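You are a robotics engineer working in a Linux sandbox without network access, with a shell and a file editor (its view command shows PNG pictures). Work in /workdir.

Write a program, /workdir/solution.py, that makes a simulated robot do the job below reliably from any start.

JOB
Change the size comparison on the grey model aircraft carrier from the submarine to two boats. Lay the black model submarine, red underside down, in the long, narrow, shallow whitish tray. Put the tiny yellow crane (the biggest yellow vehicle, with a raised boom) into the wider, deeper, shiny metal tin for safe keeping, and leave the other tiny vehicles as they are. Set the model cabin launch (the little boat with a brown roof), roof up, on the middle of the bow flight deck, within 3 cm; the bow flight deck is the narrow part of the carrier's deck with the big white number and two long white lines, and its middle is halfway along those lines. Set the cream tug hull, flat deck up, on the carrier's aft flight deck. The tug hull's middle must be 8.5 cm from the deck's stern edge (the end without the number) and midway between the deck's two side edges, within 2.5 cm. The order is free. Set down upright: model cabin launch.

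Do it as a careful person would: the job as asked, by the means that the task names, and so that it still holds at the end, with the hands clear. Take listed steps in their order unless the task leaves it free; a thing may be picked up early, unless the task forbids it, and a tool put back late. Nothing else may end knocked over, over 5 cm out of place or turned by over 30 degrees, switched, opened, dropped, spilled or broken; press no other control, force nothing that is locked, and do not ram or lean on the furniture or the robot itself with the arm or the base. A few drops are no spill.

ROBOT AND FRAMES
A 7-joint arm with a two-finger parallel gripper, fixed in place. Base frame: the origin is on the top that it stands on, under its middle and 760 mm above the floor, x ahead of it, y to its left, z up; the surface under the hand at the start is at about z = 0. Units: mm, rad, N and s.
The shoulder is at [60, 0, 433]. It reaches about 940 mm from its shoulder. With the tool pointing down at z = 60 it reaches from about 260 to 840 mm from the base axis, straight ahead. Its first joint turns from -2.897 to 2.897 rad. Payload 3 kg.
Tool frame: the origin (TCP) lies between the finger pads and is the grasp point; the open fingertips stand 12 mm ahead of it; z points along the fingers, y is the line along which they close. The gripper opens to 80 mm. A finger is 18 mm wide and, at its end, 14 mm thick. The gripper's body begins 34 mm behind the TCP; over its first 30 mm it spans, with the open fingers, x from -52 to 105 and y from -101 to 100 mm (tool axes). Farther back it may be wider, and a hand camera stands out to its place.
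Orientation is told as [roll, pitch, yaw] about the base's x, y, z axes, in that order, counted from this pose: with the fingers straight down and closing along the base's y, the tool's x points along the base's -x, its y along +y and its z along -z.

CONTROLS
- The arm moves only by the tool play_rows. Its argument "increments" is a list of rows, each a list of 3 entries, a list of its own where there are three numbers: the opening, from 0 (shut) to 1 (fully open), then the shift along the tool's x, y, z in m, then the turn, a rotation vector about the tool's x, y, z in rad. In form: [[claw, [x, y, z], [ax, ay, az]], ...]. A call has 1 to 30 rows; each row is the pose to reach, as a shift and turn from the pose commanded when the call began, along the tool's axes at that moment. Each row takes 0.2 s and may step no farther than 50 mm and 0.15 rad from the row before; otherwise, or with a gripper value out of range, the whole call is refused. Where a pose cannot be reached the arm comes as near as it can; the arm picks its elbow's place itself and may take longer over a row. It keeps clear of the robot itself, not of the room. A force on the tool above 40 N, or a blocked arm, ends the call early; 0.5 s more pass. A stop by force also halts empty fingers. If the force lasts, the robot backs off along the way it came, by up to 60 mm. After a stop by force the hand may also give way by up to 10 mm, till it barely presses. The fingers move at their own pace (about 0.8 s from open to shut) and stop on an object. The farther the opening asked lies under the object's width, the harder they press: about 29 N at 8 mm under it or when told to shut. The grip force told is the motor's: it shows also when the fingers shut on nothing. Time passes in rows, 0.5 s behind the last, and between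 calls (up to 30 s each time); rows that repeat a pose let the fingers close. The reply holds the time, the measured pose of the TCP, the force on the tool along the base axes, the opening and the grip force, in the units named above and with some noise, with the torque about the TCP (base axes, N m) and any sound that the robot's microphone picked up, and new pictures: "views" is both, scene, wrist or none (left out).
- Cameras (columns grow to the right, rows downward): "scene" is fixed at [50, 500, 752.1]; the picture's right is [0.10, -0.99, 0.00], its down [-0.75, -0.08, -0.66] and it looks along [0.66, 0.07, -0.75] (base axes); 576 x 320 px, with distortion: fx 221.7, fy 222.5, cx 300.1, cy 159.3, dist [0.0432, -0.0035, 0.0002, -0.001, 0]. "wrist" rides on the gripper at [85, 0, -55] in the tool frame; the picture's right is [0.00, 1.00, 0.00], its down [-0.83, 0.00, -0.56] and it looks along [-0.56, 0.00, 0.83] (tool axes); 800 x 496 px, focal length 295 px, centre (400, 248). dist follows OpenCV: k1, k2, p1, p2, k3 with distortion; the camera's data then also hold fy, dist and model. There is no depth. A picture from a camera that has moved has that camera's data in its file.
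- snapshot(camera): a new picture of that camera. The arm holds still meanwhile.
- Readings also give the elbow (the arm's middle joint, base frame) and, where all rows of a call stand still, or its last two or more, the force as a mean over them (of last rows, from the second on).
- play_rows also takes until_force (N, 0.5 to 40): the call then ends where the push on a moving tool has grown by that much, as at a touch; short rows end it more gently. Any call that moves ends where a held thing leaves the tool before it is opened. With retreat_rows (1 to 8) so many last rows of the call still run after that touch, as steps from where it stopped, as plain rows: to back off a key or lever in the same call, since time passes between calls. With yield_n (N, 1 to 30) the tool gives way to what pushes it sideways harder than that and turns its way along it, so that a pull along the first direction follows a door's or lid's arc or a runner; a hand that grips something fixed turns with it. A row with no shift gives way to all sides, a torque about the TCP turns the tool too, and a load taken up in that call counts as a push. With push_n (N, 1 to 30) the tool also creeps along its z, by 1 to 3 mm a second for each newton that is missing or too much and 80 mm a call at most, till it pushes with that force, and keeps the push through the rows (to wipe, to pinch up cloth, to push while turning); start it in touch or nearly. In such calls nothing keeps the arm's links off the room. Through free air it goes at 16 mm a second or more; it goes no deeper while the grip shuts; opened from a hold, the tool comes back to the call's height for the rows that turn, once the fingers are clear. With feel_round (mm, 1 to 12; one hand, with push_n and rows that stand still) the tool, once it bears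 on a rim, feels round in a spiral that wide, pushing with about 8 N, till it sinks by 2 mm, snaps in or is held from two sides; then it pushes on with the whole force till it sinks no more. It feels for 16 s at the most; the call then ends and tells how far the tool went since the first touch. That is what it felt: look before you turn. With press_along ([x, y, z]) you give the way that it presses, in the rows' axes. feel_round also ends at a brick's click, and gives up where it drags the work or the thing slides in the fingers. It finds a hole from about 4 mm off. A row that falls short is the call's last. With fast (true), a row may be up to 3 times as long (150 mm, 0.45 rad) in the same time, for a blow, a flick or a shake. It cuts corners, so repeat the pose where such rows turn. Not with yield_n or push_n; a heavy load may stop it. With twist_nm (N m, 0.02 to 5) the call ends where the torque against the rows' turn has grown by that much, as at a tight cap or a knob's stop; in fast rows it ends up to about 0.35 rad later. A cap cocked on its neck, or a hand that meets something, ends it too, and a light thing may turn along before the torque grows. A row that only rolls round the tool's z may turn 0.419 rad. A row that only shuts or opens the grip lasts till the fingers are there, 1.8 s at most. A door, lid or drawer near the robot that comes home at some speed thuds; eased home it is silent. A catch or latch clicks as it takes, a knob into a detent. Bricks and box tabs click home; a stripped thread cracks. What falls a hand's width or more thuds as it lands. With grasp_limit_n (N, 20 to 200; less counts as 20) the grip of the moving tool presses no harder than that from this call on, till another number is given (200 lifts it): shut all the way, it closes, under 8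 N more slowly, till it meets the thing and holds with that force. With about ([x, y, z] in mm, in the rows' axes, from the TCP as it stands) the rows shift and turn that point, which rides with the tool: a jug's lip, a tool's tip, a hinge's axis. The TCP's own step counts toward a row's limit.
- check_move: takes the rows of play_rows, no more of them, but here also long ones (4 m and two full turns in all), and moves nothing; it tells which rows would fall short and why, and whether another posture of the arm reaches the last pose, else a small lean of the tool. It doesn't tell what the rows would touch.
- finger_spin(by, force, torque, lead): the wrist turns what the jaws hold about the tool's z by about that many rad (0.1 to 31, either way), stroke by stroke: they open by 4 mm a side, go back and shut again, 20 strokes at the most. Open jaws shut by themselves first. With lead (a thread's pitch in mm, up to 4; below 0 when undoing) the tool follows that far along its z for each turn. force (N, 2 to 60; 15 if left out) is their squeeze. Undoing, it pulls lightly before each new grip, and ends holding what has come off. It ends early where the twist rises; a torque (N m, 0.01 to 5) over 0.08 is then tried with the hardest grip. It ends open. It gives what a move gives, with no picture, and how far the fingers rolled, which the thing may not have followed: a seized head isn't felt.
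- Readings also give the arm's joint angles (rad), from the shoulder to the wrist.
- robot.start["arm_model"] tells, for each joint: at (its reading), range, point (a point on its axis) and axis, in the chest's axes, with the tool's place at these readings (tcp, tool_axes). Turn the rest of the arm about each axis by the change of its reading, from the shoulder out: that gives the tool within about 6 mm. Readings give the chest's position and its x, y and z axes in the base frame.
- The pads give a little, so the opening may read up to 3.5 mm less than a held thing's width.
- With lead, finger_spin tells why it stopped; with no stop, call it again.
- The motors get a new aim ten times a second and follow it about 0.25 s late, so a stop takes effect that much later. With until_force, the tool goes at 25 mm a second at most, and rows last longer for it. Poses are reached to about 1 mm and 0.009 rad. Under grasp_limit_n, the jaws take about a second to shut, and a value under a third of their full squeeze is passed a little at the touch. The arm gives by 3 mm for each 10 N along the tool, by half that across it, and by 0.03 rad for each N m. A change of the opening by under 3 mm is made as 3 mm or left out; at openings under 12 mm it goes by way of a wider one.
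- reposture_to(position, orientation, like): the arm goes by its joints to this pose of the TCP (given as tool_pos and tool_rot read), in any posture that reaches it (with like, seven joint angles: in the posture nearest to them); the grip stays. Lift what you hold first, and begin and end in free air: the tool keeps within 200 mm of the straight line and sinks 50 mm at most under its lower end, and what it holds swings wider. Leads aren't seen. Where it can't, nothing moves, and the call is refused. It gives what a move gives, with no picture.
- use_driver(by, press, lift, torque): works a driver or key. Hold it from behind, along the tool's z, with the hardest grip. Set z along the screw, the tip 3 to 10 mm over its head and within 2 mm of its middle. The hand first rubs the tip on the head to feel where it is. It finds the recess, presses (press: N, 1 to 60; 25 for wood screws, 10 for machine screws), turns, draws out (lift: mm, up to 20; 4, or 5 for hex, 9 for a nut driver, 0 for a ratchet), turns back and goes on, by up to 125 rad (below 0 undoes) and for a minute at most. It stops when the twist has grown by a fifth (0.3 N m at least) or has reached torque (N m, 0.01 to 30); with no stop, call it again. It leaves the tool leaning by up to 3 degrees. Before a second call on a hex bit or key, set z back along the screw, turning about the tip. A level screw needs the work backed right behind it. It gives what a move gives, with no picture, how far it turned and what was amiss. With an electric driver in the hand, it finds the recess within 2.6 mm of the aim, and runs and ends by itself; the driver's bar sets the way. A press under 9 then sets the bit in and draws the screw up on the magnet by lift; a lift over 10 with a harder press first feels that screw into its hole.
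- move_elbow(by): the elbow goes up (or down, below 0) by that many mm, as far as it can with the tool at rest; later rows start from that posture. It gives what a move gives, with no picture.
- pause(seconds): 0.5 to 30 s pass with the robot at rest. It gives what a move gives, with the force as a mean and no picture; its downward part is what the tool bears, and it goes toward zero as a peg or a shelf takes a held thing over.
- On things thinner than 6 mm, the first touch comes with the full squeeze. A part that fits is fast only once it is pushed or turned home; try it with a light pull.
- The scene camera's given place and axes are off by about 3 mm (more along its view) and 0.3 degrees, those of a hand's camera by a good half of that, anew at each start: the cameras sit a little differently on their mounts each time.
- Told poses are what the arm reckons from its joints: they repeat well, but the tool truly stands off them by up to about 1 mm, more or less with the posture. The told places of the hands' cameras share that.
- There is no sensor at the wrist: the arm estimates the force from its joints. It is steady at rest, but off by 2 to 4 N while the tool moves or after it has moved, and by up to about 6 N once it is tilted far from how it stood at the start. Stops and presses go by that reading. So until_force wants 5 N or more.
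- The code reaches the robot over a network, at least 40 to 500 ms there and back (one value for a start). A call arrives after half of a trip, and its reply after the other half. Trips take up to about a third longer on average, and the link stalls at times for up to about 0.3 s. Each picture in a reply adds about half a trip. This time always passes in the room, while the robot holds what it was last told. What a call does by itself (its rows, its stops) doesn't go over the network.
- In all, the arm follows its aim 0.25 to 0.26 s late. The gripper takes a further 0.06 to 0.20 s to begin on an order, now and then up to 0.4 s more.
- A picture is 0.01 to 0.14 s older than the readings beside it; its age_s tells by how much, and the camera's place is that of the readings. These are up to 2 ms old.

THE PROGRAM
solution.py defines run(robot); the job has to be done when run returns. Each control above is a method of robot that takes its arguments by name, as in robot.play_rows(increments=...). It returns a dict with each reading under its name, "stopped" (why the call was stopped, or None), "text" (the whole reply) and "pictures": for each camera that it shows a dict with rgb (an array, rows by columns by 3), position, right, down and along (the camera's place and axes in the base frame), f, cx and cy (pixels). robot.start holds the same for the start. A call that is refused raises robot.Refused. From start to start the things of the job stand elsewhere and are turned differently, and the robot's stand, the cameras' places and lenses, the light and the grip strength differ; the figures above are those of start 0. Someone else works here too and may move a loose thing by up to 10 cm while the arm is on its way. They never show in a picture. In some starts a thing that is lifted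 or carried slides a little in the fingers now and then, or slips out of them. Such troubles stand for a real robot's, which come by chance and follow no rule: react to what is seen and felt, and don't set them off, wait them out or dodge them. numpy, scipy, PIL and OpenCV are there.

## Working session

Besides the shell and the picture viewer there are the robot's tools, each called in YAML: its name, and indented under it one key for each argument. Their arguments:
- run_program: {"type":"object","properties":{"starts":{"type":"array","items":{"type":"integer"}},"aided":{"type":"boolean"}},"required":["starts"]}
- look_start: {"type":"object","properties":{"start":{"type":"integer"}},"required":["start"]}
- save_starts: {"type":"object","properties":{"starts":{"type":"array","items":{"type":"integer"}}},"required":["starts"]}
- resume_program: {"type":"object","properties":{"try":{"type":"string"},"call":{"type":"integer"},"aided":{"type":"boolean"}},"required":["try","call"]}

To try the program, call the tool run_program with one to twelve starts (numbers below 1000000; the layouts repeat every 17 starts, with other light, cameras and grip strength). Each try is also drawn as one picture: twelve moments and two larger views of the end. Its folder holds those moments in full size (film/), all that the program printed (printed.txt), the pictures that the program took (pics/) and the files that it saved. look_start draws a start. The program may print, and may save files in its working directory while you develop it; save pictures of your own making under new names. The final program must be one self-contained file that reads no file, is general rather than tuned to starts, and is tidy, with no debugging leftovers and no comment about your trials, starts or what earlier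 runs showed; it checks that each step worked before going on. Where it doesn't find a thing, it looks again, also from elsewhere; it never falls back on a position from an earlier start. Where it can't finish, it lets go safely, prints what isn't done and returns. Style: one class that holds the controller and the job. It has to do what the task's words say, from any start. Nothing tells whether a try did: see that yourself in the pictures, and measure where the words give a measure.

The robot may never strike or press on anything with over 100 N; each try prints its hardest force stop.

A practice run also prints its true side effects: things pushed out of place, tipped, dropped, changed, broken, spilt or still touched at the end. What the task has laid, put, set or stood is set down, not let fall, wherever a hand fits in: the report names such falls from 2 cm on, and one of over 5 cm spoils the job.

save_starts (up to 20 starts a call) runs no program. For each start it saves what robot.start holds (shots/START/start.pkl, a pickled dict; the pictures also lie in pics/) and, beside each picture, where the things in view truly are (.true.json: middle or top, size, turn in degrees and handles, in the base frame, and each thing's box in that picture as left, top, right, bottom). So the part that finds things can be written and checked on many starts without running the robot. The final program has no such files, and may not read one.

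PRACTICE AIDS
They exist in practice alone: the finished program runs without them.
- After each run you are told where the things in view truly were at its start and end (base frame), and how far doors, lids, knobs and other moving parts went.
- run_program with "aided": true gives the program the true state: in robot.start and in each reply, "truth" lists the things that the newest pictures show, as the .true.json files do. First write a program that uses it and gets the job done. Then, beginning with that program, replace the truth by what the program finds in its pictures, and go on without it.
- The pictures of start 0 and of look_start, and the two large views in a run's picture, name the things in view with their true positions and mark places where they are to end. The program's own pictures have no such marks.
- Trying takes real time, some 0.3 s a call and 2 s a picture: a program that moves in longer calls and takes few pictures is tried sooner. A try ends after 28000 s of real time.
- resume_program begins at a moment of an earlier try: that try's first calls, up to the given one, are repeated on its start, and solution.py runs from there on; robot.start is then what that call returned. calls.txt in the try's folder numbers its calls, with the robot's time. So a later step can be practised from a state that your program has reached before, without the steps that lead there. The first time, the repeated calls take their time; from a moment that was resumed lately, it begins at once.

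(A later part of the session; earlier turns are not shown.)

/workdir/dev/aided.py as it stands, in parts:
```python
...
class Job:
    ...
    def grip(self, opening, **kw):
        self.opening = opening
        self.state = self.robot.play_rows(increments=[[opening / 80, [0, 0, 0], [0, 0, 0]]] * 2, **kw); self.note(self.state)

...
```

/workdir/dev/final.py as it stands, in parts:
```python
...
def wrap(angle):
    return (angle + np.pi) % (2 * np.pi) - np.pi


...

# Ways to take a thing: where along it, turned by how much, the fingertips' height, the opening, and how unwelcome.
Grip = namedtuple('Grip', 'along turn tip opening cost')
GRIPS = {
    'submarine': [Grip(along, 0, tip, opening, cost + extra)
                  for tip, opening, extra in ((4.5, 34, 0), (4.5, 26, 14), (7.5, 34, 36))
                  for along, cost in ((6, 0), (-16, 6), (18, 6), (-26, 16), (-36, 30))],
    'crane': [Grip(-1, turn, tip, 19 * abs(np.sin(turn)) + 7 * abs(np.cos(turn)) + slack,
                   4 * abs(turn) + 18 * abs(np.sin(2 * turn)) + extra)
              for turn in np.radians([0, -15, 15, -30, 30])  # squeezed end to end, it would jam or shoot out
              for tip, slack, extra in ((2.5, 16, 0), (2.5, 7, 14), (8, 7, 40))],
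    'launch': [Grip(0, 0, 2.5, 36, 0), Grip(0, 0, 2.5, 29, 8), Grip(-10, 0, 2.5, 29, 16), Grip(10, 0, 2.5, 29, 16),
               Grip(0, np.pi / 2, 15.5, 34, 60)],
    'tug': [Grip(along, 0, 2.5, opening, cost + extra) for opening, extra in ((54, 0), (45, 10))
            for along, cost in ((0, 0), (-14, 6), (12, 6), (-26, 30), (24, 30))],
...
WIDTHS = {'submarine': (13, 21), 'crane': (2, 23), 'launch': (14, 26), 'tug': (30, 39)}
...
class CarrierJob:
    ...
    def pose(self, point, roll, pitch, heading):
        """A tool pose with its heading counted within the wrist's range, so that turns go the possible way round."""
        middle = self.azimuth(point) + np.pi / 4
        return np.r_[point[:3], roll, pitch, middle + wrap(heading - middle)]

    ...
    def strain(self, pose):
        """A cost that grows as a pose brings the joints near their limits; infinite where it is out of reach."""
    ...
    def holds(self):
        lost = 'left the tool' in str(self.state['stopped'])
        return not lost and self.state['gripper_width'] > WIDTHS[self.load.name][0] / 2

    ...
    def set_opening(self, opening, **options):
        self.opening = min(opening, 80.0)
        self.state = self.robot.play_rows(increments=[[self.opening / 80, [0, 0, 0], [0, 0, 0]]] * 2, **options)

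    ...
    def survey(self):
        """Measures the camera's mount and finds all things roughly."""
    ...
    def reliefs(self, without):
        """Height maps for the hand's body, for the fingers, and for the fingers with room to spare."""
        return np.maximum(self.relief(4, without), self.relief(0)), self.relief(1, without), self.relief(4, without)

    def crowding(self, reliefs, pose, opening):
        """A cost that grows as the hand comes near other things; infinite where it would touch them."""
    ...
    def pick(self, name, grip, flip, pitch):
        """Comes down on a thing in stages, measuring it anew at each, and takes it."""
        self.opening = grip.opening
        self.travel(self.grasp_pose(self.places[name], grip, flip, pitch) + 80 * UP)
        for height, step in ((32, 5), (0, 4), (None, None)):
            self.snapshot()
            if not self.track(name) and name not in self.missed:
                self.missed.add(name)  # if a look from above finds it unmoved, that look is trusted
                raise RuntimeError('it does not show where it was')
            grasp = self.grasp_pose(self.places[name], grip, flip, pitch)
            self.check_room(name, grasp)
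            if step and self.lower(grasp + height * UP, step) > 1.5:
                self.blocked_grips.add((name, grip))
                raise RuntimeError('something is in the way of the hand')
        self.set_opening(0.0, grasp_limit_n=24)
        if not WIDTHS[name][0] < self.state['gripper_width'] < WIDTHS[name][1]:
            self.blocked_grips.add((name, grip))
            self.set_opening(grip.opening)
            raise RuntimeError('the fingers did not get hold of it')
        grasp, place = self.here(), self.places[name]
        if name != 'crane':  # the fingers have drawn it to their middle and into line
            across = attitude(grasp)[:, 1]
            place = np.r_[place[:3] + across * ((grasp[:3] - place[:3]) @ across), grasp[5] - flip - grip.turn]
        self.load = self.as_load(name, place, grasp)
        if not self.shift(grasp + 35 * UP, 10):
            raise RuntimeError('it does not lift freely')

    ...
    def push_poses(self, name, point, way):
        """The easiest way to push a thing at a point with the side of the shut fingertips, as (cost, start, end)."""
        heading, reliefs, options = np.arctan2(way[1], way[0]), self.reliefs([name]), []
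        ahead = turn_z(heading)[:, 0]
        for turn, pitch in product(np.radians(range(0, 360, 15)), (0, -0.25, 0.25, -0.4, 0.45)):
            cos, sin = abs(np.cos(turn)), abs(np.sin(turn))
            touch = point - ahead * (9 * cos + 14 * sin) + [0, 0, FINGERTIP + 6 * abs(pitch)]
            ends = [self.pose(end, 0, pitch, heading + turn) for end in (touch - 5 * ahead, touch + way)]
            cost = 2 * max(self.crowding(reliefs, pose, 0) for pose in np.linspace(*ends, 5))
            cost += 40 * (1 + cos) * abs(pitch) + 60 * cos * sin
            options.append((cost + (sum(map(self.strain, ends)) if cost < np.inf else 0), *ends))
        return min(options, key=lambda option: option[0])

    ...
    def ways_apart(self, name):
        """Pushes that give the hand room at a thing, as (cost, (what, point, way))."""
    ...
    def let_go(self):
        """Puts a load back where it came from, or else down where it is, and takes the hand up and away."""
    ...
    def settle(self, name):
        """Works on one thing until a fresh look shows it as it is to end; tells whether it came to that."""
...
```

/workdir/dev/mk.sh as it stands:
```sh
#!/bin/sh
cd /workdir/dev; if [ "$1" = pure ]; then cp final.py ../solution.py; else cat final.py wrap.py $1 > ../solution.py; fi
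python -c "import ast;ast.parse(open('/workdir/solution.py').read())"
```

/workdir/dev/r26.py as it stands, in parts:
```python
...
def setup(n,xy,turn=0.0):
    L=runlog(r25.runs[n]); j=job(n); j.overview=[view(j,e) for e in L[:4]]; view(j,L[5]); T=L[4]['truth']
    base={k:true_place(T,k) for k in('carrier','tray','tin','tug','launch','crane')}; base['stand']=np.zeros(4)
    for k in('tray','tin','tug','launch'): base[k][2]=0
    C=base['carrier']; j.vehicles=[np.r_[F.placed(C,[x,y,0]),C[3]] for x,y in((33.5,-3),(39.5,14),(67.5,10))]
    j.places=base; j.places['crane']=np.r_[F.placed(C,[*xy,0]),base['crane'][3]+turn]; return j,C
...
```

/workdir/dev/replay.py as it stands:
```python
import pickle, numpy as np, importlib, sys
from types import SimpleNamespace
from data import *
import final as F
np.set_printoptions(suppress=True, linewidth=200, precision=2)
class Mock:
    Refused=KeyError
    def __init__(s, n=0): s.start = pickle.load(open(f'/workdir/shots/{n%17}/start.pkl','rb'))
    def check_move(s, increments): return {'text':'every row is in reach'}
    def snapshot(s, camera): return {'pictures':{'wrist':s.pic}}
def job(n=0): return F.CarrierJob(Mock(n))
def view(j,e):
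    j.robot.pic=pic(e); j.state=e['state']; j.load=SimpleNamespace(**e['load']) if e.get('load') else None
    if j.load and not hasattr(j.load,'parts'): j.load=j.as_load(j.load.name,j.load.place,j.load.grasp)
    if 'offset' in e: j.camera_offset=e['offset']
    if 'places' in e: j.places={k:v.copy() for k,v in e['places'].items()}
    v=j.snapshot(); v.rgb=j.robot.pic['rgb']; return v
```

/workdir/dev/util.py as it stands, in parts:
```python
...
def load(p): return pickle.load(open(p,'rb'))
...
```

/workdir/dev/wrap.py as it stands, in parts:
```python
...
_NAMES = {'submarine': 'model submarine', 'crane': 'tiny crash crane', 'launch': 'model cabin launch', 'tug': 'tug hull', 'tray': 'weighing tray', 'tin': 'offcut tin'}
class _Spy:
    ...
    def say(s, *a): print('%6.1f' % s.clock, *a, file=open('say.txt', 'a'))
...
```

```bash
cd /workdir/dev; cat x_grip.py; cat xg.sh; ls /workdir; ls /workdir/*/ | head -0; ls -d /workdir/tries/* 2>/dev/null | tail -12; cat x_near.py; cat x_shove.py; cat x_res.py
```

```text
def run(robot):
    np.set_printoptions(suppress=True, linewidth=200)
    j = CarrierJob.__new__(CarrierJob); j.robot = robot; j.state = robot.start; j.centre = np.array([60.0, 0]); j.load = None; j.opening = 35
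    rng = np.random.default_rng(_SEED); home = j.here(); out = []
    def crane():
        r = robot.snapshot(camera='wrist')
        t = [t for t in r['truth'] if 'crane' in t['name'] and 'centre' in t]
        return t[0] if t else None
    def head_of(t): return np.pi / 2 + wrap(2 * (np.radians(t['yaw'] + 207) - np.pi / 2)) / 2
    q = np.r_[638, 236, home[2:5], 0.0]
    j.set_opening(13.5, grasp_limit_n=24); j.play(j.paced([home, home + 130 * UP, np.r_[q[:5], home[5]] + 130 * UP, np.r_[q[:5], np.pi] + 20 * UP], 25))
    j.shift(np.r_[q[:5], np.pi], 4, until_force=7); j.set_opening(35); t = crane()
    for k in range(_N):
        deg = _TURNS[k % len(_TURNS)]
        turn = np.radians(rng.choice([-1, 1]) * deg + rng.uniform(-5, 5))
        p = np.r_[np.array(t['centre'][:2]) + rng.uniform(-2, 2, 2), 82 + _TIP + rng.uniform(-.7, .7) + 12, 0, 0, head_of(t) + turn]
        j.opening = 35; j.play(j.paced([j.here(), j.here() + 25 * UP, p + 25 * UP, p], 10))
        z0 = j.here()[2]; _CLOSE(j); w, f, dz, st = j.state['gripper_width'], j.state['grip_force'], j.here()[2] - z0, j.state['stopped']
        j.shift(p + 12 * UP, 10); a = crane()
        q = np.r_[638, 236, p[2:5], p[5] + (np.pi / 2 - head_of(a)) * (a['tilt'] < 30)]; q[5] = np.clip(q[5], -0.2, 3.4)
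        j.play(j.paced([j.here(), q + 12 * UP], 10)); j.shift(q, 5, until_force=7)
        j.set_opening(j.state['gripper_width'] + 12); j.set_opening(35); t = crane()
        out.append('%02d: w%.1f dz%.1f z%d t%s%s%s' % (abs(np.degrees(turn)), w, dz, a['centre'][2], a['tilt'], ' STOP' if st else '', '' if t['tilt'] == 0 else ' -> z%d %s' % (t['centre'][2], t['tilt'])))
        if t['tilt'] > 3 or abs(t['centre'][2] - 92) > 1: break
    print('; '.join(sorted(out)))
def _steps(*ws, lim=24):
    def f(j):
        for w in ws: j.set_opening(w, grasp_limit_n=lim)
    return f
#!/bin/sh
cd /workdir/dev; cat final.py x_grip.py > ../solution.py; printf '%s\n' "$@" >> ../solution.py
dev
pics
runs
shots
solution.py
start0

class _X(_Dev):
    dropped = False
    def set_down(s, goal):
        if s.load.name == 'submarine' and s.dropped < _N and s.covers('tray', goal):
            s.dropped += 1; s.pushed = set(); rng = np.random.default_rng(int(_tm.time() * 1000) % 100000)
            off = [rng.uniform(-30, 30), rng.choice([-1, 1]) * rng.uniform(*_SIDE), 0]; turn = rng.uniform(-1, 1) * _TURN
            g = np.r_[placed(goal, off), goal[3] + turn]
            s.travel(s.carried(s.load.grasp, s.load.place, g) + _H * UP)
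            s.robot.say('   TRUTH DROP', np.round(off), round(np.degrees(turn)))
            s.set_opening(s.state['gripper_width'] + 5); s.set_opening(s.opening); s.set_opening(0)
        return super().set_down(goal)
    def locate(s, name):
        try: super().locate(name)
        finally:
            if s.dropped and name == 'submarine':
                t = s.robot.truth[_NAMES[name]]; s.robot.say('   TRUTH now', within(s.places['tray'], np.array(t['centre'], float)).round(), round(np.degrees(wrap(2 * (np.radians(t['yaw']) - s.places['tray'][3])) / 2)), 'z', t['foot_top_z'], 'tilt', t.get('tilt'))
    def make_room(s, name):
        s.robot.say('MAKE_ROOM'); super().make_room(name)
    def push(s, name, point, way):
        s.robot.say('PUSH', name, round(norm(way))); super().push(name, point, way)
    def stroke(s, point, way):
        s.robot.say('STROKE', round(norm(way))); super().stroke(point, way)
    def perch(s, name):
        r = super().perch(name); s.robot.say('   TRUTH perch %.1f' % r); return r
    def run(s):
        s.survey(); s.robot.say('   TRUTH RESULT', s.settle('submarine') or s.settle('submarine'))
_SIDE, _TURN, _H, _N = (10, 32), 0.4, 50, 3
def run(robot):
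    np.set_printoptions(suppress=True, linewidth=200)
    spy = _Spy(robot); spy.job = _X(spy); spy.job.run()

class _X(_Dev):
    def locate(s, name):
        super().locate(name)
        if name in ('tug', 'launch'): t = s.robot.truth[_NAMES[name]]; s.robot.say('   TRUTH now', name, t['centre'], t['yaw'], t.get('tilt'))
    def push(s, name, point, way):
        s.robot.say('PUSH', name, way.round(), s.push_poses(name, point, way)[1].round(2)); super().push(name, point, way)
    def run(s):
        s.survey(); s.robot.say('   TRUTH DROP none'); s.pushed = {'tray', 'tin'}
        for name in ('launch', 'tug'):
            s.locate(name)
            try: s.make_room(name)
            except (RuntimeError, LookupError) as e: s.robot.say(repr(e)); s.let_go()
            s.locate(name)
        s.robot.say('   TRUTH RESULT', s.settle('launch'))
def run(robot):
    np.set_printoptions(suppress=True, linewidth=200)
    spy = _Spy(robot); spy.job = _X(spy); spy.job.run()

class _X(_Dev):
    dropped = False
    def set_down(s, goal):
        if s.load.name == 'submarine' and s.dropped < _N and s.covers('tray', goal):
            s.dropped += 1; s.pushed = set(); rng = np.random.default_rng(int(_tm.time() * 1000) % 100000)
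            off = [rng.uniform(-30, 30), rng.choice([-1, 1]) * rng.uniform(*_SIDE), 0]; turn = rng.uniform(-1, 1) * _TURN
            g = np.r_[placed(goal, off), goal[3] + turn]
            s.travel(s.carried(s.load.grasp, s.load.place, g) + _H * UP)
            s.robot.say('   TRUTH DROP', np.round(off), round(np.degrees(turn)))
            s.set_opening(s.state['gripper_width'] + 5); s.set_opening(s.opening); s.set_opening(0)
        return super().set_down(goal)
    def locate(s, name):
        try: super().locate(name)
        finally:
            if name == 'submarine':
                t = s.robot.truth[_NAMES[name]]; s.robot.say('   TRUTH now', within(s.places['tray'], np.array(t['centre'], float)).round(), round(np.degrees(wrap(2 * (np.radians(t['yaw']) - s.places['tray'][3])) / 2)), 'z', t['foot_top_z'], 'tilt', t.get('tilt'))
    def make_room(s, name):
        s.robot.say('MAKE_ROOM'); super().make_room(name)
    def push(s, name, point, way):
        s.robot.say('PUSH', name, round(norm(way))); super().push(name, point, way)
    def stroke(s, point, way):
        s.robot.say('STROKE', round(norm(way))); super().stroke(point, way)
    def perch(s, name):
        r = super().perch(name); s.robot.say('   TRUTH perch %.1f' % r); return r
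    def run(s):
        s.robot.say("   TRUTH DROP none"); s.survey(); s.robot.say('   TRUTH RESULT', s.settle('submarine') or s.settle('submarine'))
_SIDE, _TURN, _H, _N = (10, 32), 0.4, 50, 0
def run(robot):
    np.set_printoptions(suppress=True, linewidth=200)
    spy = _Spy(robot); spy.job = _X(spy); spy.job.run()
```

```bash
cd /workdir; cp dev/final_v5.py solution.py; ls runs | tail -20; for d in runs/03[0-6]*; do echo "== $d"; head -c 900 $d/printed.txt; echo; done
```

```text
027_start205
027_start206
027_start207
027_start208
028_start209
028_start210
028_start211
028_start212
028_start213
028_start214
028_start215
028_start216
029_start213
030_start213
031_start213
032_start213
033_start213
034_start213
035_start213
036_start213
== runs/030_start213
ask 17.5 dz 0 -> w 17.7 F 0.0 None [593.5, 488.4, 96.5]
    [([593.0, 489.0, 92.0], -118.0, 0)]
ask 17.5 dz 20 -> w 17.7 F 0.1 None [593.4, 489.0, 116.6]
    [([593.0, 488.0, 92.0], -119.0, 0)]
ask 17.5 dz -20 -> w 17.7 F 0.0 None [593.2, 488.7, 96.8]
ask 35 dz 0 -> w 34.7 F 0.0 None [593.2, 488.7, 96.8]
    [([593.0, 489.0, 92.0], -119.0, 0)]
ask 16 dz 0 -> w 16.0 F 0.2 None [593.2, 488.7, 96.8]
    [([593.0, 489.0, 93.0], -119.0, 7)]
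ask 16 dz 20 -> w 16.0 F 0.8 None [593.0, 489.2, 116.8]
    [([593.0, 490.0, 113.0], -119.0, 7)]
ask 16 dz -20 -> w 16.0 F 0.4 None [592.9, 488.6, 96.7]
ask 35 dz 0 -> w 34.9 F 0.1 None [592.8, 488.6, 96.7]
    [([593.0, 490.0, 92.0], -119.0, 0)]
ask 14.5 dz 0 -> w 15.1 F 17.0 None [592.8, 488.6, 96.5]
    [([592.0, 489.0, 94.0], -119.0, 7)]
ask 14.5 dz 20 -> w 15.1 F 17.3 None [593.8, 488.8, 116.6]
    [([593.0, 489.0, 114.0], -119.0, 7)]
ask 14.5 dz -20 
== runs/031_start213
90/0: w14.6 F25 z103 tilt 8 -> z92 0; 88/0: w14.6 F26 z102 tilt 7 -> z92 0; 90/0: w14.8 F26 z108 tilt 7 -> z92 0; 88/0: w15.6 F26 z106 tilt 16 -> z92 0; 86/0: w14.6 F26 z101 tilt 9 -> z92 0; 92/0: w14.6 F25 z102 tilt 7 -> z92 0; 94/0: w15.0 F26 z101 tilt 13 -> z92 0; 86/0: w16.0 F26 z108 tilt 18 -> z92 0; 91/0: w15.0 F25 z108 tilt 6 -> z92 0; 85/0: w14.6 F25 z109 tilt 5 -> z92 0; 91/0: w14.8 F25 z101 tilt 8 -> z92 0; 93/0: w15.0 F26 z107 tilt 6 -> z92 0; 86/0: w15.0 F25 z105 tilt 7 -> z92 0; 86/0: w15.0 F25 z109 tilt 4 -> z92 0; 93/0: w14.6 F25 z102 tilt 10 -> z92 0; 87/0: w15.0 F26 z106 tilt 7 -> z92 0; 93/0: w14.6 F26 z102 tilt 10 -> z92 0; 93/0: w15.0 F25 z105 tilt 8 -> z92 0; 93/0: w14.6 F26 z101 tilt 8 -> z92 0; 91/0: w15.0 F26 z107 tilt 6 -> z92 0; 91/0: w14.8 F25 z107 tilt 7 -> z92 0; 93/0: w16.3 F26 z107 tilt 28 -> z91 14

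== runs/032_start213
start w 15.0 25.8 [593.5, 488.5, 96.0]
    [([593.0, 485.0, 97.0], -122.0, 25)]

== runs/033_start213
A 85: w15.1 F16 z105 t7; A 85: w15.1 F17 z105 t8; A 86: w15.0 F17 z108 t8; A 86: w15.0 F17 z109 t5; A 86: w15.1 F17 z105 t8; A 87: w15.0 F18 z103 t9; A 87: w15.0 F18 z108 t6; A 88: w15.0 F17 z108 t7; A 88: w15.0 F17 z109 t6; A 90: w15.0 F17 z109 t6; A 90: w15.0 F18 z107 t8; A 90: w15.1 F16 z105 t8; A 92: w15.1 F17 z107 t8; A 93: w15.0 F17 z108 t6; A 93: w15.1 F16 z104 t7; A 93: w15.1 F17 z106 t7; A 94: w14.8 F18 z112 t5; A 94: w15.3 F16 z106 t7; A 94: w15.3 F17 z106 t7; B 85: w15.0 F17 z108 t7; B 86: w15.0 F17 z100 t8; B 86: w15.0 F17 z101 t8 -> z92 13; B 86: w15.0 F18 z106 t8; B 86: w15.1 F15 z107 t7; B 87: w15.0 F17 z108 t5; B 88: w15.0 F16 z107 t8; B 88: w15.0 F18 z105 t8; B 88: w15.1 F17 z105 t7; B 88: w15.1 F17 z106 t6; B 89: w15.1 F16 z105 t7; B 90: w15.0 F15 z108 t7; B 90: w15.0 F18 z110 t5; B 91: w15.0 F17 z107 t7; B 91: w15.1 F16 z108 t6; B 91: w15.1 F17 z105 t8; B 91: w15.1 F18
== runs/034_start213
w 35.0 G 0.1 [596.3, 455.5, 97.2] [-0.005, -0.002, 3.138] F [0.6, -3.0, -1.3] None None
    [('crane', [597.0, 457.0, 92.0], -120.0, 0), ('rrier', [639.0, 456.0, 96.0], -93.0, 0), ('truck', [634.0, 524.0, 89.0], -93.0, 0)]
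w 20.1 G 0.0 [596.0, 455.7, 96.9] [-0.005, -0.002, 3.138] F [0.7, -3.0, -1.4] None None
    [('crane', [597.0, 457.0, 92.0], -120.0, 0), ('rrier', [639.0, 456.0, 96.0], -93.0, 0), ('truck', [634.0, 524.0, 89.0], -93.0, 0)]
w 16.0 G 6.2 [596.1, 455.9, 98.3] [-0.005, -0.002, 3.138] F [0.3, -3.4, 1.3] None None
    [('crane', [597.0, 456.0, 93.0], -119.0, 5), ('rrier', [639.0, 456.0, 96.0], -93.0, 0), ('truck', [634.0, 524.0, 89.0], -93.0, 0)]
w 15.1 G 18.8 [596.0, 456.0, 98.5] [-0.004, -0.002, 3.138] F [0.3, -3.3, 1.6] None None
    [('crane', [597.0, 456.0, 93.0], -119.0, 7), ('rrier', [638.0, 456.0, 96.0], -94.0, 1), ('truck', [634.0, 524.0, 89.0], -93.0, 1)]

== runs/035_start213
w 10.4 G 0.1 [596.3, 456.6, 98.8] [-0.005, -0.002, 3.138] F [1.7, -1.4, -1.6] stopped in row 1: the force on the tool passed its limit at 40 N (the readings are from after the stop); the commanded pose is now the measured one None
clock: 635.2
tool_pos: [596.3, 456.6, 98.8]
tool_rot: [-0.005, -0.002, 3.138]
ft_force: [1.7, -1.4, -1.6]
mean force: [-0.01, -3.22, 1.13]
moment: [0.17, 0.14, 0.08]
gripper_width: 10.4
grip_force: 0.1
joint angles: [0.504, 0.981, 0.241, 1.478, -0.297, 0.717, -2.274]
elbow: [318.8, 165.1, 541.9]
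joi
    [('crane', [591.0, 453.0, 87.0], -174.0, 8), ('rrier', [634.0, 455.0, 97.0], -94.0, 8), ('truck', [622.0, 524.0, 84.0], -94.0, 98)]

== runs/036_start213
Traceback (most recent call last):
  File "solution.py", line 1254, in run
    q = np.r_[638, 236, p[2:5], p[5] + (np.pi / 2 - head_of(a)) * (a['tilt'] < 30)]; q[5] = np.clip(q[5], -0.2, 3.4)
                                                    ~~~~~~~^^^
  File "solution.py", line 1243, in head_of
    def head_of(t): return np.pi / 2 + wrap(2 * (np.radians(t['yaw'] + 207) - np.pi / 2)) / 2
                                                            ~^^^^^^^
TypeError: 'NoneType' object is not subscriptable
```

```bash
cd /workdir/dev; cp final.py final_v6a.py; python - <<'E'
s=open('final.py').read()
old=s[s.index("# Ways to take a thing"):s.index("GRIPS = {")]
new='''# Ways to take a thing: where along it, turned by how much, the fingertips' height, the opening before, how unwelcome,
# and the opening asked to hold it.
Grip = namedtuple('Grip', 'along turn tip opening cost shut', defaults=[0.0])
'''
s=s.replace(old,new)
old=s[s.index("    'crane': [Grip(-1, turn"):s.index("    'launch': [Grip(0, 0, 2.5, 36")]
new='''    'crane': [Grip(-1, turn, tip, 19 * abs(np.sin(turn)) + 7 * abs(np.cos(turn)) + slack,
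                   4 * abs(turn) + 18 * abs(np.sin(2 * turn)) + extra)
              for turn in np.radians([0, -15, 15, -30, 30])
              for tip, slack, extra in ((2.5, 16, 0), (2.5, 7, 14), (8, 7, 40))] + [
        Grip(-1, np.pi / 2, 2.5, opening, cost, 13.5)  # end to end, a full squeeze would wedge it under the boom
        for opening, cost in ((35, 120), (26, 134))],
'''
s=s.replace(old,new)
s=s.replace('''        self.set_opening(0.0, grasp_limit_n=24)
        if not WIDTHS[name][0] < self.state['gripper_width'] < WIDTHS[name][1]:''','''        self.set_opening(grip.shut, grasp_limit_n=24)
        if not max(WIDTHS[name][0], grip.shut + 0.7) < self.state['gripper_width'] < WIDTHS[name][1]:''')
s=s.replace("self.state['gripper_width'] > WIDTHS[self.load.name][0] / 2","self.state['gripper_width'] > max(WIDTHS[self.load.name][0] / 2, self.opening + 0.5)")
open('final.py','w').write(s)
E
awk 'length>120' final.py; OMP_NUM_THREADS=1 timeout 550 python r25.py 12
```

```text
[(('tin 0 2.5',), 57), (('tin 15 2.5',), 54), (('tin 30 2.5',), 43), (('STUCK',), 13), (('bench 30 2.5',), 10), (('bench 90 2.5',), 4), (('bench 30 8',), 4), (('bench 0 8',), 3), (('tin 90 2.5',), 3), (('tin 15 8',), 3), (('bench 15 2.5',), 2), (('bench 15 8',), 2), (('tin 30 8',), 2), (('push', 'tin 0 2.5'), 2), (('bench 0 2.5',), 1), (('tin 0 8',), 1)]
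[(1, [-52.0, -24.0]), (2, [-38.0, -28.0]), (3, [-19.0, -62.0]), (5, [-69.0, -19.0]), (6, [-21.0, -54.0]), (7, [-29.0, -66.0]), (9, [-12.0, -77.0]), (9, [-51.0, -25.0]), (9, [-64.0, -22.0]), (10, [-83.0, -20.0]), (13, [59.0, -15.0]), (14, [-19.0, -60.0]), (14, [-58.0, -14.0])]
cpu [0.19 1.06 5.49]
```

```bash
cd /workdir; grep -h "vehicles" runs/*/say.txt | sed 's/.*crane \[/[/' | awk '{gsub(/[\[\]]/,""); x=$1+0;y=$2+0; print x, y}' | sort -n | uniq -c | awk '{printf "%s:(%s,%s) ", $1,$2,$3}'; echo; grep "TRUTH moved tiny crash" runs/*/say.txt | awk '$0 ~ /92.0\] .* -> .* 92.0\]/' | cut -c1-170
```

```text
1:(-111,-18) 1:(-109,-17) 1:(-100,16) 1:(-74,0) 1:(-20,13) 1:(-19,1) 1:(-18,11) 12:(-18,12) 10:(-18,13) 1:(-17,11) 37:(-17,12) 44:(-17,13) 3:(-17,14) 19:(-16,12) 35:(-16,13) 1:(-16,14) 6:(-15,13) 1:(-15,14) 1:(-15,16) 1:(-8,-56) 
runs/011_start38/say.txt: 110.0    TRUTH moved tiny crash crane [623.0, 388.0, 92.0] -90.0 -> [637.0, 331.0, 92.0] -90.0 0
runs/011_start46/say.txt:  95.8    TRUTH moved tiny crash crane [623.0, 388.0, 92.0] -90.0 -> [695.0, 396.0, 92.0] -87.0 0
runs/013_start35/say.txt: 300.1    TRUTH moved tiny crash crane [623.0, 338.0, 92.0] -90.0 -> [636.0, 337.0, 92.0] -85.0 0
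runs/016_start64/say.txt:  95.9    TRUTH moved tiny crash crane [680.0, -201.0, 92.0] -135.0 -> [619.0, -260.0, 92.0] -134.0 0
```

```bash
cd /workdir/dev; sed -i 's/(0, -0.25, 0.25, -0.4, 0.45)):/(0, -0.25, 0.25, -0.4, 0.45, 0.6, 0.8)):/' final.py; grep -n "0.6, 0.8" final.py; OMP_NUM_THREADS=1 timeout 550 python r25.py 12
```

```text
1068:        for turn, pitch in product(np.radians(range(0, 360, 15)), (0, -0.25, 0.25, -0.4, 0.45, 0.6, 0.8)):
[(('tin 0 2.5',), 57), (('tin 15 2.5',), 54), (('tin 30 2.5',), 43), (('STUCK',), 11), (('bench 30 2.5',), 10), (('bench 90 2.5',), 4), (('bench 30 8',), 4), (('bench 0 8',), 3), (('tin 90 2.5',), 3), (('push', 'tin 0 2.5'), 3), (('tin 15 8',), 3), (('bench 15 2.5',), 2), (('bench 15 8',), 2), (('tin 30 8',), 2), (('bench 0 2.5',), 1), (('push', 'tin 15 2.5'), 1), (('tin 0 8',), 1)]
[(1, [-52.0, -24.0]), (2, [-38.0, -28.0]), (3, [-19.0, -62.0]), (5, [-69.0, -19.0]), (6, [-21.0, -54.0]), (7, [-29.0, -66.0]), (9, [-12.0, -77.0]), (9, [-51.0, -25.0]), (9, [-64.0, -22.0]), (10, [-83.0, -20.0]), (14, [-19.0, -60.0])]
cpu [0.19 1.04 6.95]
```

```bash
cd /workdir/dev; cat > r27.py <<'E'
from r26 import *
for n,xy in[(3,(-19,-62)),(6,(-21,-54)),(9,(-12,-77)),(5,(-69,-19)),(2,(-38,-28)),(10,(-83,-20))]:
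    j,C=setup(n,xy); rel=j.reliefs(['crane']); print(n,xy,'crane at',j.places['crane'].round(1),'carrier heading',np.degrees(C[3]).round(),'crane heading',np.degrees(F.wrap(j.places['crane'][3]-C[3])).round())
    W=list(j.ways_apart('crane'))
    print('  ways',sorted({round(np.degrees(F.wrap(np.arctan2(p[2][1],p[2][0])-C[3]))) for c,p in W}), min([j.push_poses(*p)[0] for c,p in W[::3]],default=None))
    ok=[];ok2=[]
    for h,pt in product(range(0,360,15),(0,-15,15,-25,25,-35,35,45)):
        p=j.pose(j.places['crane'][:3]+[0,0,15+6*abs(np.radians(pt))],0,np.radians(pt),C[3]+np.radians(h))
        if j.crowding(rel,p,0)<np.inf: (ok if j.strain(p)<np.inf else ok2).append((h,pt))
    print('  fit:',ok,'\n  fit, no reach:',ok2)
E
OMP_NUM_THREADS=1 python r27.py
```

```text
3 (-19, -62) crane at [698. 435.  82.   2.] carrier heading 90.0 crane heading 27.0
  ways [27, 57, 87] inf
  fit: [] 
  fit, no reach: [(0, 35), (0, 45), (135, -35), (150, -35), (180, -25), (315, 35), (315, 45), (330, 35), (330, 45), (345, 35), (345, 45)]
6 (-21, -54) crane at [690. 433.  82.   2.] carrier heading 90.0 crane heading 27.0
  ways [-3, 27, 57, 87, 117] inf
  fit: [] 
  fit, no reach: []
9 (-12, -77) crane at [713. 442.  82.   2.] carrier heading 90.0 crane heading 27.0
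  ways [57, 87] inf
  fit: [(45, 45)] 
  fit, no reach: [(0, 35), (0, 45), (15, 35), (15, 45), (30, 35), (30, 45), (90, -35), (105, -25), (105, -35), (120, -25), (120, -35), (135, -25), (135, -35), (150, -25), (150, -35), (165, -25), (195, -25), (270, 35), (270, 45), (285, 25), (285, 35), (285, 45), (300, 15), (300, 25), (300, 35), (300, 45), (315, 35), (315, 45), (330, 35), (330, 45), (345, 35), (345, 45)]
5 (-69, -19) crane at [ 699.9 -226.2   82.     1.3] carrier heading 45.0 crane heading 27.0
  ways [-3, 27, 57, 87, 147, 177] inf
  fit: [] 
  fit, no reach: []
2 (-38, -28) crane at [664. 416.  82.   2.] carrier heading 90.0 crane heading 27.0
  ways [-33, -3, 27, 57, 87, 117] inf
  fit: [] 
  fit, no reach: []
10 (-83, -20) crane at [656. 371.  82.   2.] carrier heading 90.0 crane heading 27.0
  ways [-153, -3, 27, 57, 147, 177] inf
  fit: [] 
  fit, no reach: []
```

```bash
cd /workdir/dev; cat > x_crane.py <<'E'

class _X(_Dev):
    def locate(s, name):
        super().locate(name)
        if name == 'crane':
            t = s.robot.truth[_NAMES[name]]; s.robot.say('   TRUTH now', name, t['centre'], t['yaw'], t.get('tilt'))
    def push(s, name, point, way):
        s.robot.say('PUSH', name, way.round(), s.push_poses(name, point, way)[1].round(2)); super().push(name, point, way)
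    def run(s):
        s.survey(); s.robot.say('   TRUTH DROP none'); rng = np.random.default_rng(int(_tm.time() * 1000) % 100000)
        for k in range(2):
            s.locate('crane')
            opts = [p for c, p in s.ways_apart('crane') if 25 < norm(p[2]) < 65]; rng.shuffle(idx := np.arange(len(opts)))
            try:
                for i in idx:
                    if s.push_poses(*opts[i])[0] < np.inf: s.push(*opts[i]); break
            except (RuntimeError, LookupError) as e: s.robot.say(repr(e)); s.let_go()
        for g in GRIPS['crane']:
            if g.shut: GRIPS['crane'][GRIPS['crane'].index(g)] = g._replace(cost=g.cost - 160)
        s.robot.say('   TRUTH RESULT', s.settle('crane'))
def run(robot):
    np.set_printoptions(suppress=True, linewidth=200)
    spy = _Spy(robot); spy.job = _X(spy); spy.job.run()
E
./mk.sh x_crane.py
```

```text
(no output)
```

run_program:
  starts: [109,110,111,112,113,114]
  aided: true

```text
start 109: the program ran to its end; ended at 115 s after 47 calls; force stops 0; side effects: none; picture: runs/037_start109/film.png
truly, at the start (base frame, mm): model submarine middle [619.0, 215.0, 99.0], turned -87.0 degrees; weighing tray top [290.0, 170.0, 1.0], turned -88.0 degrees; tiny crash crane middle [623.0, 388.0, 92.0], turned -90.0 degrees; offcut tin middle [207.0, 454.0, 14.0], turned -82.0 degrees; model cabin launch middle [456.0, 281.0, 16.0], turned -90.0 degrees; bow flight deck top [652.0, 580.0, 82.0], turned -90.0 degrees; tug hull middle [401.0, 545.0, 10.0], turned -85.0 degrees; aft flight deck top [638.0, 215.0, 82.0], turned -90.0 degrees; dark T-shaped runner middle [521.0, 205.0, 5.0], turned -90.0 degrees; short light pinned offcut middle [500.0, 200.0, 4.0], turned -90.0 degrees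; short thin dark sprue rod middle [498.0, 227.0, 4.0], turned -90.0 degrees; long light runner with a long branch middle [497.0, 186.0, 5.0], turned -90.0 degrees; thick dark runner with an end pin middle [531.0, 188.0, 5.0], turned -90.0 degrees; very thin light sprue rod middle [514.0, 193.0, 4.0], turned -90.0 degrees; long light runner with a short branch middle [508.0, 180.0, 5.0], turned -90.0 degrees; thin dark sprue rod middle [492.0, 185.0, 4.0], turned -90.0 degrees
truly, at the end (base frame, mm): model submarine middle [619.0, 215.0, 99.0], turned -87.0 degrees; weighing tray top [290.0, 170.0, 1.0], turned -88.0 degrees; tiny crash crane middle [208.0, 452.0, 14.0], turned 73.0 degrees; offcut tin middle [207.0, 454.0, 14.0], turned -82.0 degrees; model cabin launch middle [456.0, 281.0, 16.0], turned -90.0 degrees; bow flight deck top [652.0, 580.0, 82.0], turned -90.0 degrees; tug hull middle [401.0, 545.0, 10.0], turned -85.0 degrees; aft flight deck top [638.0, 215.0, 82.0], turned -90.0 degrees; frigate hull middle [180.0, 640.0, 9.0], turned -93.0 degrees; destroyer hull middle [250.0, 650.0, 9.0], turned -78.0 degrees; tiny jet middle [190.0, 222.0, 4.0], turned -90.0 degrees; spare runner middle [190.0, 220.0, 2.0], turned -90.0 degrees; tiny short-winged fighter middle [498.0, 474.0, 8.0], turned -90.0 degrees; tiny wide delta jet middle [500.0, 510.0, 8.0], turned -90.0 degrees; tiny narrow delta jet middle [497.0, 436.0, 9.0], turned -90.0 degrees; tiny folded-wing radar plane middle [505.0, 403.0, 12.0], turned -90.0 degrees
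truly, parts that move: dial turns from 0 (shut) to 355 (open) degrees: 0 at the start, 0 to 0 on the way, 0 at the end

start 110: the program ran to its end; ended at 110 s after 47 calls; force stops 0; side effects: none; picture: runs/037_start110/film.png
truly, at the start (base frame, mm): model submarine middle [625.0, -250.0, 99.0], turned -132.0 degrees; weighing tray top [402.0, -52.0, 1.0], turned 62.0 degrees; tiny crash crane middle [751.0, -131.0, 92.0], turned -135.0 degrees; offcut tin middle [668.0, 141.0, 14.0], turned -60.0 degrees; model cabin launch middle [587.0, -20.0, 16.0], turned -135.0 degrees; bow flight deck top [907.0, -15.0, 82.0], turned -135.0 degrees; tug hull middle [798.0, 268.0, 10.0], turned -130.0 degrees; aft flight deck top [639.0, -264.0, 82.0], turned -135.0 degrees; booklet cover middle [456.0, -200.0, 3.0], turned to -0.0 degrees (shut 0.0, open 180.0); instruction booklet middle [456.0, -200.0, 1.0], turned -136.0 degrees; plain light sprue rod middle [509.0, -239.0, 4.0], turned -135.0 degrees; stubby thick light offcut middle [497.0, -196.0, 5.0], turned -135.0 degrees; light runner with three pins middle [511.0, -221.0, 5.0], turned -135.0 degrees; thin dark sprue rod middle [503.0, -200.0, 4.0], turned -132.0 degrees; long light runner with a short branch middle [522.0, -197.0, 5.0], turned -135.0 degrees; thin dark sprue rod middle [514.0, -181.0, 4.0], turned -135.0 degrees
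truly, at the end (base frame, mm): model submarine middle [625.0, -250.0, 99.0], turned -132.0 degrees; weighing tray top [402.0, -52.0, 1.0], turned 62.0 degrees; tiny crash crane middle [667.0, 141.0, 14.0], turned -84.0 degrees; offcut tin middle [668.0, 141.0, 14.0], turned -60.0 degrees; model cabin launch middle [587.0, -20.0, 16.0], turned -135.0 degrees; tug hull middle [798.0, 268.0, 10.0], turned -130.0 degrees; aft flight deck top [639.0, -264.0, 82.0], turned -135.0 degrees; tiny wide delta jet middle [749.0, 43.0, 8.0], turned -135.0 degrees; tiny short-winged fighter middle [722.0, 18.0, 8.0], turned -135.0 degrees; aircraft sprue middle [728.0, -13.0, 18.0], turned -135.0 degrees; dark runner with a side branch middle [719.0, -5.0, 2.0], turned -135.0 degrees; long dark runner middle [754.0, 2.0, 5.0], turned -135.0 degrees; plain dark runner middle [722.0, -17.0, 5.0], turned -135.0 degrees; sanding stick middle [730.0, -20.0, 2.0], turned -135.0 degrees; tiny folded-wing radar plane middle [677.0, -36.0, 12.0], turned -135.0 degrees; history plaque middle [839.0, 25.0, 26.0], turned -135.0 degrees
truly, parts that move: booklet cover turns from 0 (shut) to 180 (open) degrees: -0 at the start, -0 to -0 on the way, -0 at the end

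start 111: the program ran to its end; ended at 113 s after 48 calls; force stops 0; side effects: none; picture: runs/037_start111/film.png
truly, at the start (base frame, mm): model submarine middle [619.0, 265.0, 99.0], turned -87.0 degrees; weighing tray top [265.0, 287.0, 1.0], turned -90.0 degrees; tiny crash crane middle [623.0, 438.0, 92.0], turned -90.0 degrees; offcut tin middle [376.0, 374.0, 14.0], turned -63.0 degrees; model cabin launch middle [456.0, 505.0, 16.0], turned -90.0 degrees; bow flight deck top [652.0, 630.0, 82.0], turned -90.0 degrees; tug hull middle [384.0, 697.0, 10.0], turned -85.0 degrees; aft flight deck top [638.0, 265.0, 82.0], turned -90.0 degrees; booklet cover middle [464.0, 180.0, 3.0], turned to -0.0 degrees (shut 0.0, open 180.0); stubby thick light offcut middle [490.0, 212.0, 5.0], turned -90.0 degrees; instruction booklet middle [464.0, 180.0, 1.0], turned -91.0 degrees; light runner with three pins middle [518.0, 205.0, 5.0], turned -90.0 degrees; plain light sprue rod middle [529.0, 190.0, 4.0], turned -90.0 degrees; thin dark sprue rod middle [497.0, 214.0, 4.0], turned -87.0 degrees; long light runner with a short branch middle [508.0, 230.0, 5.0], turned -90.0 degrees; long light runner with a long branch middle [497.0, 236.0, 5.0], turned -90.0 degrees
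truly, at the end (base frame, mm): model submarine middle [619.0, 265.0, 99.0], turned -87.0 degrees; weighing tray top [265.0, 287.0, 1.0], turned -90.0 degrees; tiny crash crane middle [377.0, 372.0, 14.0], turned 91.0 degrees; offcut tin middle [376.0, 374.0, 14.0], turned -63.0 degrees; model cabin launch middle [456.0, 505.0, 16.0], turned -90.0 degrees; bow flight deck top [652.0, 630.0, 82.0], turned -90.0 degrees; tug hull middle [384.0, 697.0, 10.0], turned -85.0 degrees; aft flight deck top [638.0, 265.0, 82.0], turned -90.0 degrees; tiny tow tractor middle [497.0, 384.0, 3.0], turned -90.0 degrees; tiny folded-wing radar plane middle [505.0, 453.0, 12.0], turned -90.0 degrees; tiny tow tractor middle [507.0, 405.0, 4.0], turned -90.0 degrees; sprue stub middle [501.0, 374.0, 2.0], turned -90.0 degrees; sprue stub middle [508.0, 415.0, 2.0], turned -90.0 degrees; sprue stub middle [514.0, 377.0, 2.0], turned -90.0 degrees; tiny forklift middle [518.0, 386.0, 5.0], turned -90.0 degrees; sprue stub middle [531.0, 382.0, 7.0], turned -90.0 degrees
truly, parts that move: booklet cover turns from 0 (shut) to 180 (open) degrees: -0 at the start, -0 to -0 on the way, -0 at the end; dial turns from 0 (shut) to 355 (open) degrees: 0 at the start, 0 to 0 on the way, 0 at the end

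start 112: the program ran to its end; ended at 135 s after 51 calls; force stops 0; side effects: none; picture: runs/037_start112/film.png
truly, at the start (base frame, mm): model submarine middle [619.0, 265.0, 99.0], turned -87.0 degrees; weighing tray top [317.0, 205.0, 1.0], turned 83.0 degrees; tiny crash crane middle [623.0, 438.0, 92.0], turned -90.0 degrees; offcut tin middle [253.0, 411.0, 14.0], turned 100.0 degrees; model cabin launch middle [216.0, 546.0, 16.0], turned -90.0 degrees; bow flight deck top [652.0, 630.0, 82.0], turned -90.0 degrees; tug hull middle [331.0, 642.0, 10.0], turned -85.0 degrees; aft flight deck top [638.0, 265.0, 82.0], turned -90.0 degrees; long light runner with a long branch middle [497.0, 236.0, 5.0], turned -90.0 degrees; short light pinned offcut middle [500.0, 250.0, 4.0], turned -90.0 degrees; thin dark sprue rod middle [492.0, 235.0, 4.0], turned -90.0 degrees; dark T-shaped runner middle [521.0, 255.0, 5.0], turned -90.0 degrees; long light runner with a short branch middle [508.0, 230.0, 5.0], turned -90.0 degrees; stubby thick light offcut middle [490.0, 212.0, 5.0], turned -90.0 degrees; thin dark sprue rod middle [497.0, 214.0, 4.0], turned -87.0 degrees; sprue corner middle [497.0, 312.0, 2.0], turned -90.0 degrees
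truly, at the end (base frame, mm): model submarine middle [619.0, 265.0, 99.0], turned -87.0 degrees; weighing tray top [317.0, 205.0, 1.0], turned 83.0 degrees; tiny crash crane middle [252.0, 412.0, 14.0], turned -104.0 degrees; offcut tin middle [253.0, 411.0, 14.0], turned 100.0 degrees; model cabin launch middle [216.0, 546.0, 16.0], turned -90.0 degrees; bow flight deck top [652.0, 630.0, 82.0], turned -90.0 degrees; tug hull middle [331.0, 642.0, 10.0], turned -85.0 degrees; aft flight deck top [638.0, 265.0, 82.0], turned -90.0 degrees; tiny jet middle [190.0, 272.0, 4.0], turned -90.0 degrees; spare runner middle [190.0, 270.0, 2.0], turned -90.0 degrees; weighing tray middle [317.0, 205.0, 7.0], turned 83.0 degrees; aircraft sprue middle [524.0, 506.0, 18.0], turned -90.0 degrees; sanding stick middle [531.0, 502.0, 2.0], turned -90.0 degrees; destroyer hull middle [250.0, 700.0, 9.0], turned -78.0 degrees; ship nameplate middle [566.0, 457.0, 26.0], turned -90.0 degrees; frigate hull middle [180.0, 690.0, 9.0], turned -93.0 degrees
truly, parts that move: dial turns from 0 (shut) to 355 (open) degrees: 0 at the start, 0 to 0 on the way, 0 at the end; booklet cover turns from 0 (shut) to 180 (open) degrees: -0 at the start, -0 to -0 on the way, -0 at the end

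start 113: the program ran to its end; ended at 112 s after 50 calls; force stops 0; side effects: none; picture: runs/037_start113/film.png
truly, at the start (base frame, mm): model submarine middle [619.0, 215.0, 99.0], turned -87.0 degrees; weighing tray top [326.0, 235.0, 1.0], turned 90.0 degrees; tiny crash crane middle [623.0, 388.0, 92.0], turned -90.0 degrees; offcut tin middle [389.0, 461.0, 14.0], turned -12.0 degrees; model cabin launch middle [429.0, 291.0, 16.0], turned -90.0 degrees; bow flight deck top [652.0, 580.0, 82.0], turned -90.0 degrees; tug hull middle [427.0, 704.0, 10.0], turned -85.0 degrees; aft flight deck top [638.0, 215.0, 82.0], turned -90.0 degrees; short light pinned offcut middle [500.0, 200.0, 4.0], turned -90.0 degrees; long light runner with a long branch middle [497.0, 186.0, 5.0], turned -90.0 degrees; dark T-shaped runner middle [521.0, 205.0, 5.0], turned -90.0 degrees; sprue corner middle [497.0, 262.0, 2.0], turned -90.0 degrees; thin dark sprue rod middle [492.0, 185.0, 4.0], turned -90.0 degrees; long light runner with a short branch middle [508.0, 180.0, 5.0], turned -90.0 degrees; thick dark runner with an end pin middle [531.0, 188.0, 5.0], turned -90.0 degrees; stubby thick light offcut middle [490.0, 162.0, 5.0], turned -90.0 degrees
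truly, at the end (base frame, mm): model submarine middle [619.0, 215.0, 99.0], turned -87.0 degrees; weighing tray top [326.0, 235.0, 1.0], turned 90.0 degrees; tiny crash crane middle [392.0, 462.0, 14.0], turned -53.0 degrees; offcut tin middle [389.0, 461.0, 14.0], turned -12.0 degrees; model cabin launch middle [429.0, 291.0, 16.0], turned -90.0 degrees; bow flight deck top [652.0, 580.0, 82.0], turned -90.0 degrees; tug hull middle [427.0, 704.0, 10.0], turned -85.0 degrees; aft flight deck top [638.0, 215.0, 82.0], turned -90.0 degrees; tiny short-winged fighter middle [498.0, 474.0, 8.0], turned -90.0 degrees; tiny narrow delta jet middle [497.0, 436.0, 9.0], turned -90.0 degrees; tiny wide delta jet middle [500.0, 510.0, 8.0], turned -90.0 degrees; aircraft sprue middle [524.0, 456.0, 18.0], turned -90.0 degrees; dark runner with a side branch middle [512.0, 455.0, 2.0], turned -90.0 degrees; tiny folded-wing radar plane middle [505.0, 403.0, 12.0], turned -90.0 degrees; plain dark runner middle [523.0, 448.0, 5.0], turned -90.0 degrees; long dark runner middle [532.0, 484.0, 5.0], turned -90.0 degrees
truly, parts that move: dial turns from 0 (shut) to 355 (open) degrees: 0 at the start, 0 to 0 on the way, 0 at the end

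start 114: the program ran to its end; ended at 141 s after 63 calls; force stops 0; side effects: none; picture: runs/037_start114/film.png
truly, at the start (base frame, mm): model submarine middle [619.0, 215.0, 99.0], turned -87.0 degrees; weighing tray top [310.0, 150.0, 1.0], turned -90.0 degrees; tiny crash crane middle [623.0, 388.0, 92.0], turned -90.0 degrees; offcut tin middle [387.0, 528.0, 14.0], turned -8.0 degrees; model cabin launch middle [215.0, 434.0, 16.0], turned -90.0 degrees; bow flight deck top [652.0, 580.0, 82.0], turned -90.0 degrees; tug hull middle [366.0, 684.0, 10.0], turned -85.0 degrees; aft flight deck top [638.0, 215.0, 82.0], turned -90.0 degrees; tiny tow tractor middle [623.0, 444.0, 87.0], turned -90.0 degrees; tiny tow tractor middle [639.0, 438.0, 87.0], turned -90.0 degrees; sprue stub middle [501.0, 324.0, 2.0], turned -90.0 degrees; tiny wide-winged bomber middle [548.0, 420.0, 28.0], turned -90.0 degrees; sprue corner middle [497.0, 262.0, 2.0], turned -90.0 degrees; model aircraft carrier middle [636.0, 404.0, 96.0], turned -90.0 degrees; tiny folded-wing radar plane middle [505.0, 403.0, 12.0], turned -90.0 degrees; tiny fire truck middle [626.0, 472.0, 89.0], turned -90.0 degrees
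truly, at the end (base frame, mm): model submarine middle [619.0, 215.0, 99.0], turned -87.0 degrees; weighing tray top [310.0, 150.0, 1.0], turned -90.0 degrees; tiny crash crane middle [389.0, 527.0, 14.0], turned 143.0 degrees; offcut tin middle [387.0, 528.0, 14.0], turned -8.0 degrees; model cabin launch middle [215.0, 434.0, 16.0], turned -90.0 degrees; bow flight deck top [652.0, 580.0, 82.0], turned -90.0 degrees; tug hull middle [366.0, 684.0, 10.0], turned -85.0 degrees; aft flight deck top [638.0, 215.0, 82.0], turned -90.0 degrees; tiny wide delta jet middle [500.0, 510.0, 8.0], turned -90.0 degrees; destroyer hull middle [250.0, 650.0, 9.0], turned -78.0 degrees; tiny short-winged fighter middle [498.0, 474.0, 8.0], turned -90.0 degrees; tiny mid-size delta jet middle [545.0, 509.0, 26.0], turned -90.0 degrees; tiny radar housing middle [543.0, 521.0, 7.0], turned -90.0 degrees; aircraft sprue middle [524.0, 456.0, 18.0], turned -90.0 degrees; tiny narrow delta jet middle [497.0, 436.0, 9.0], turned -90.0 degrees; tiny swept-wing attack jet middle [545.0, 478.0, 26.0], turned -91.0 degrees
truly, parts that move: dial turns from 0 (shut) to 355 (open) degrees: 0 at the start, 0 to 0 on the way, 0 at the end
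crane: the fingers did not get hold of it
```

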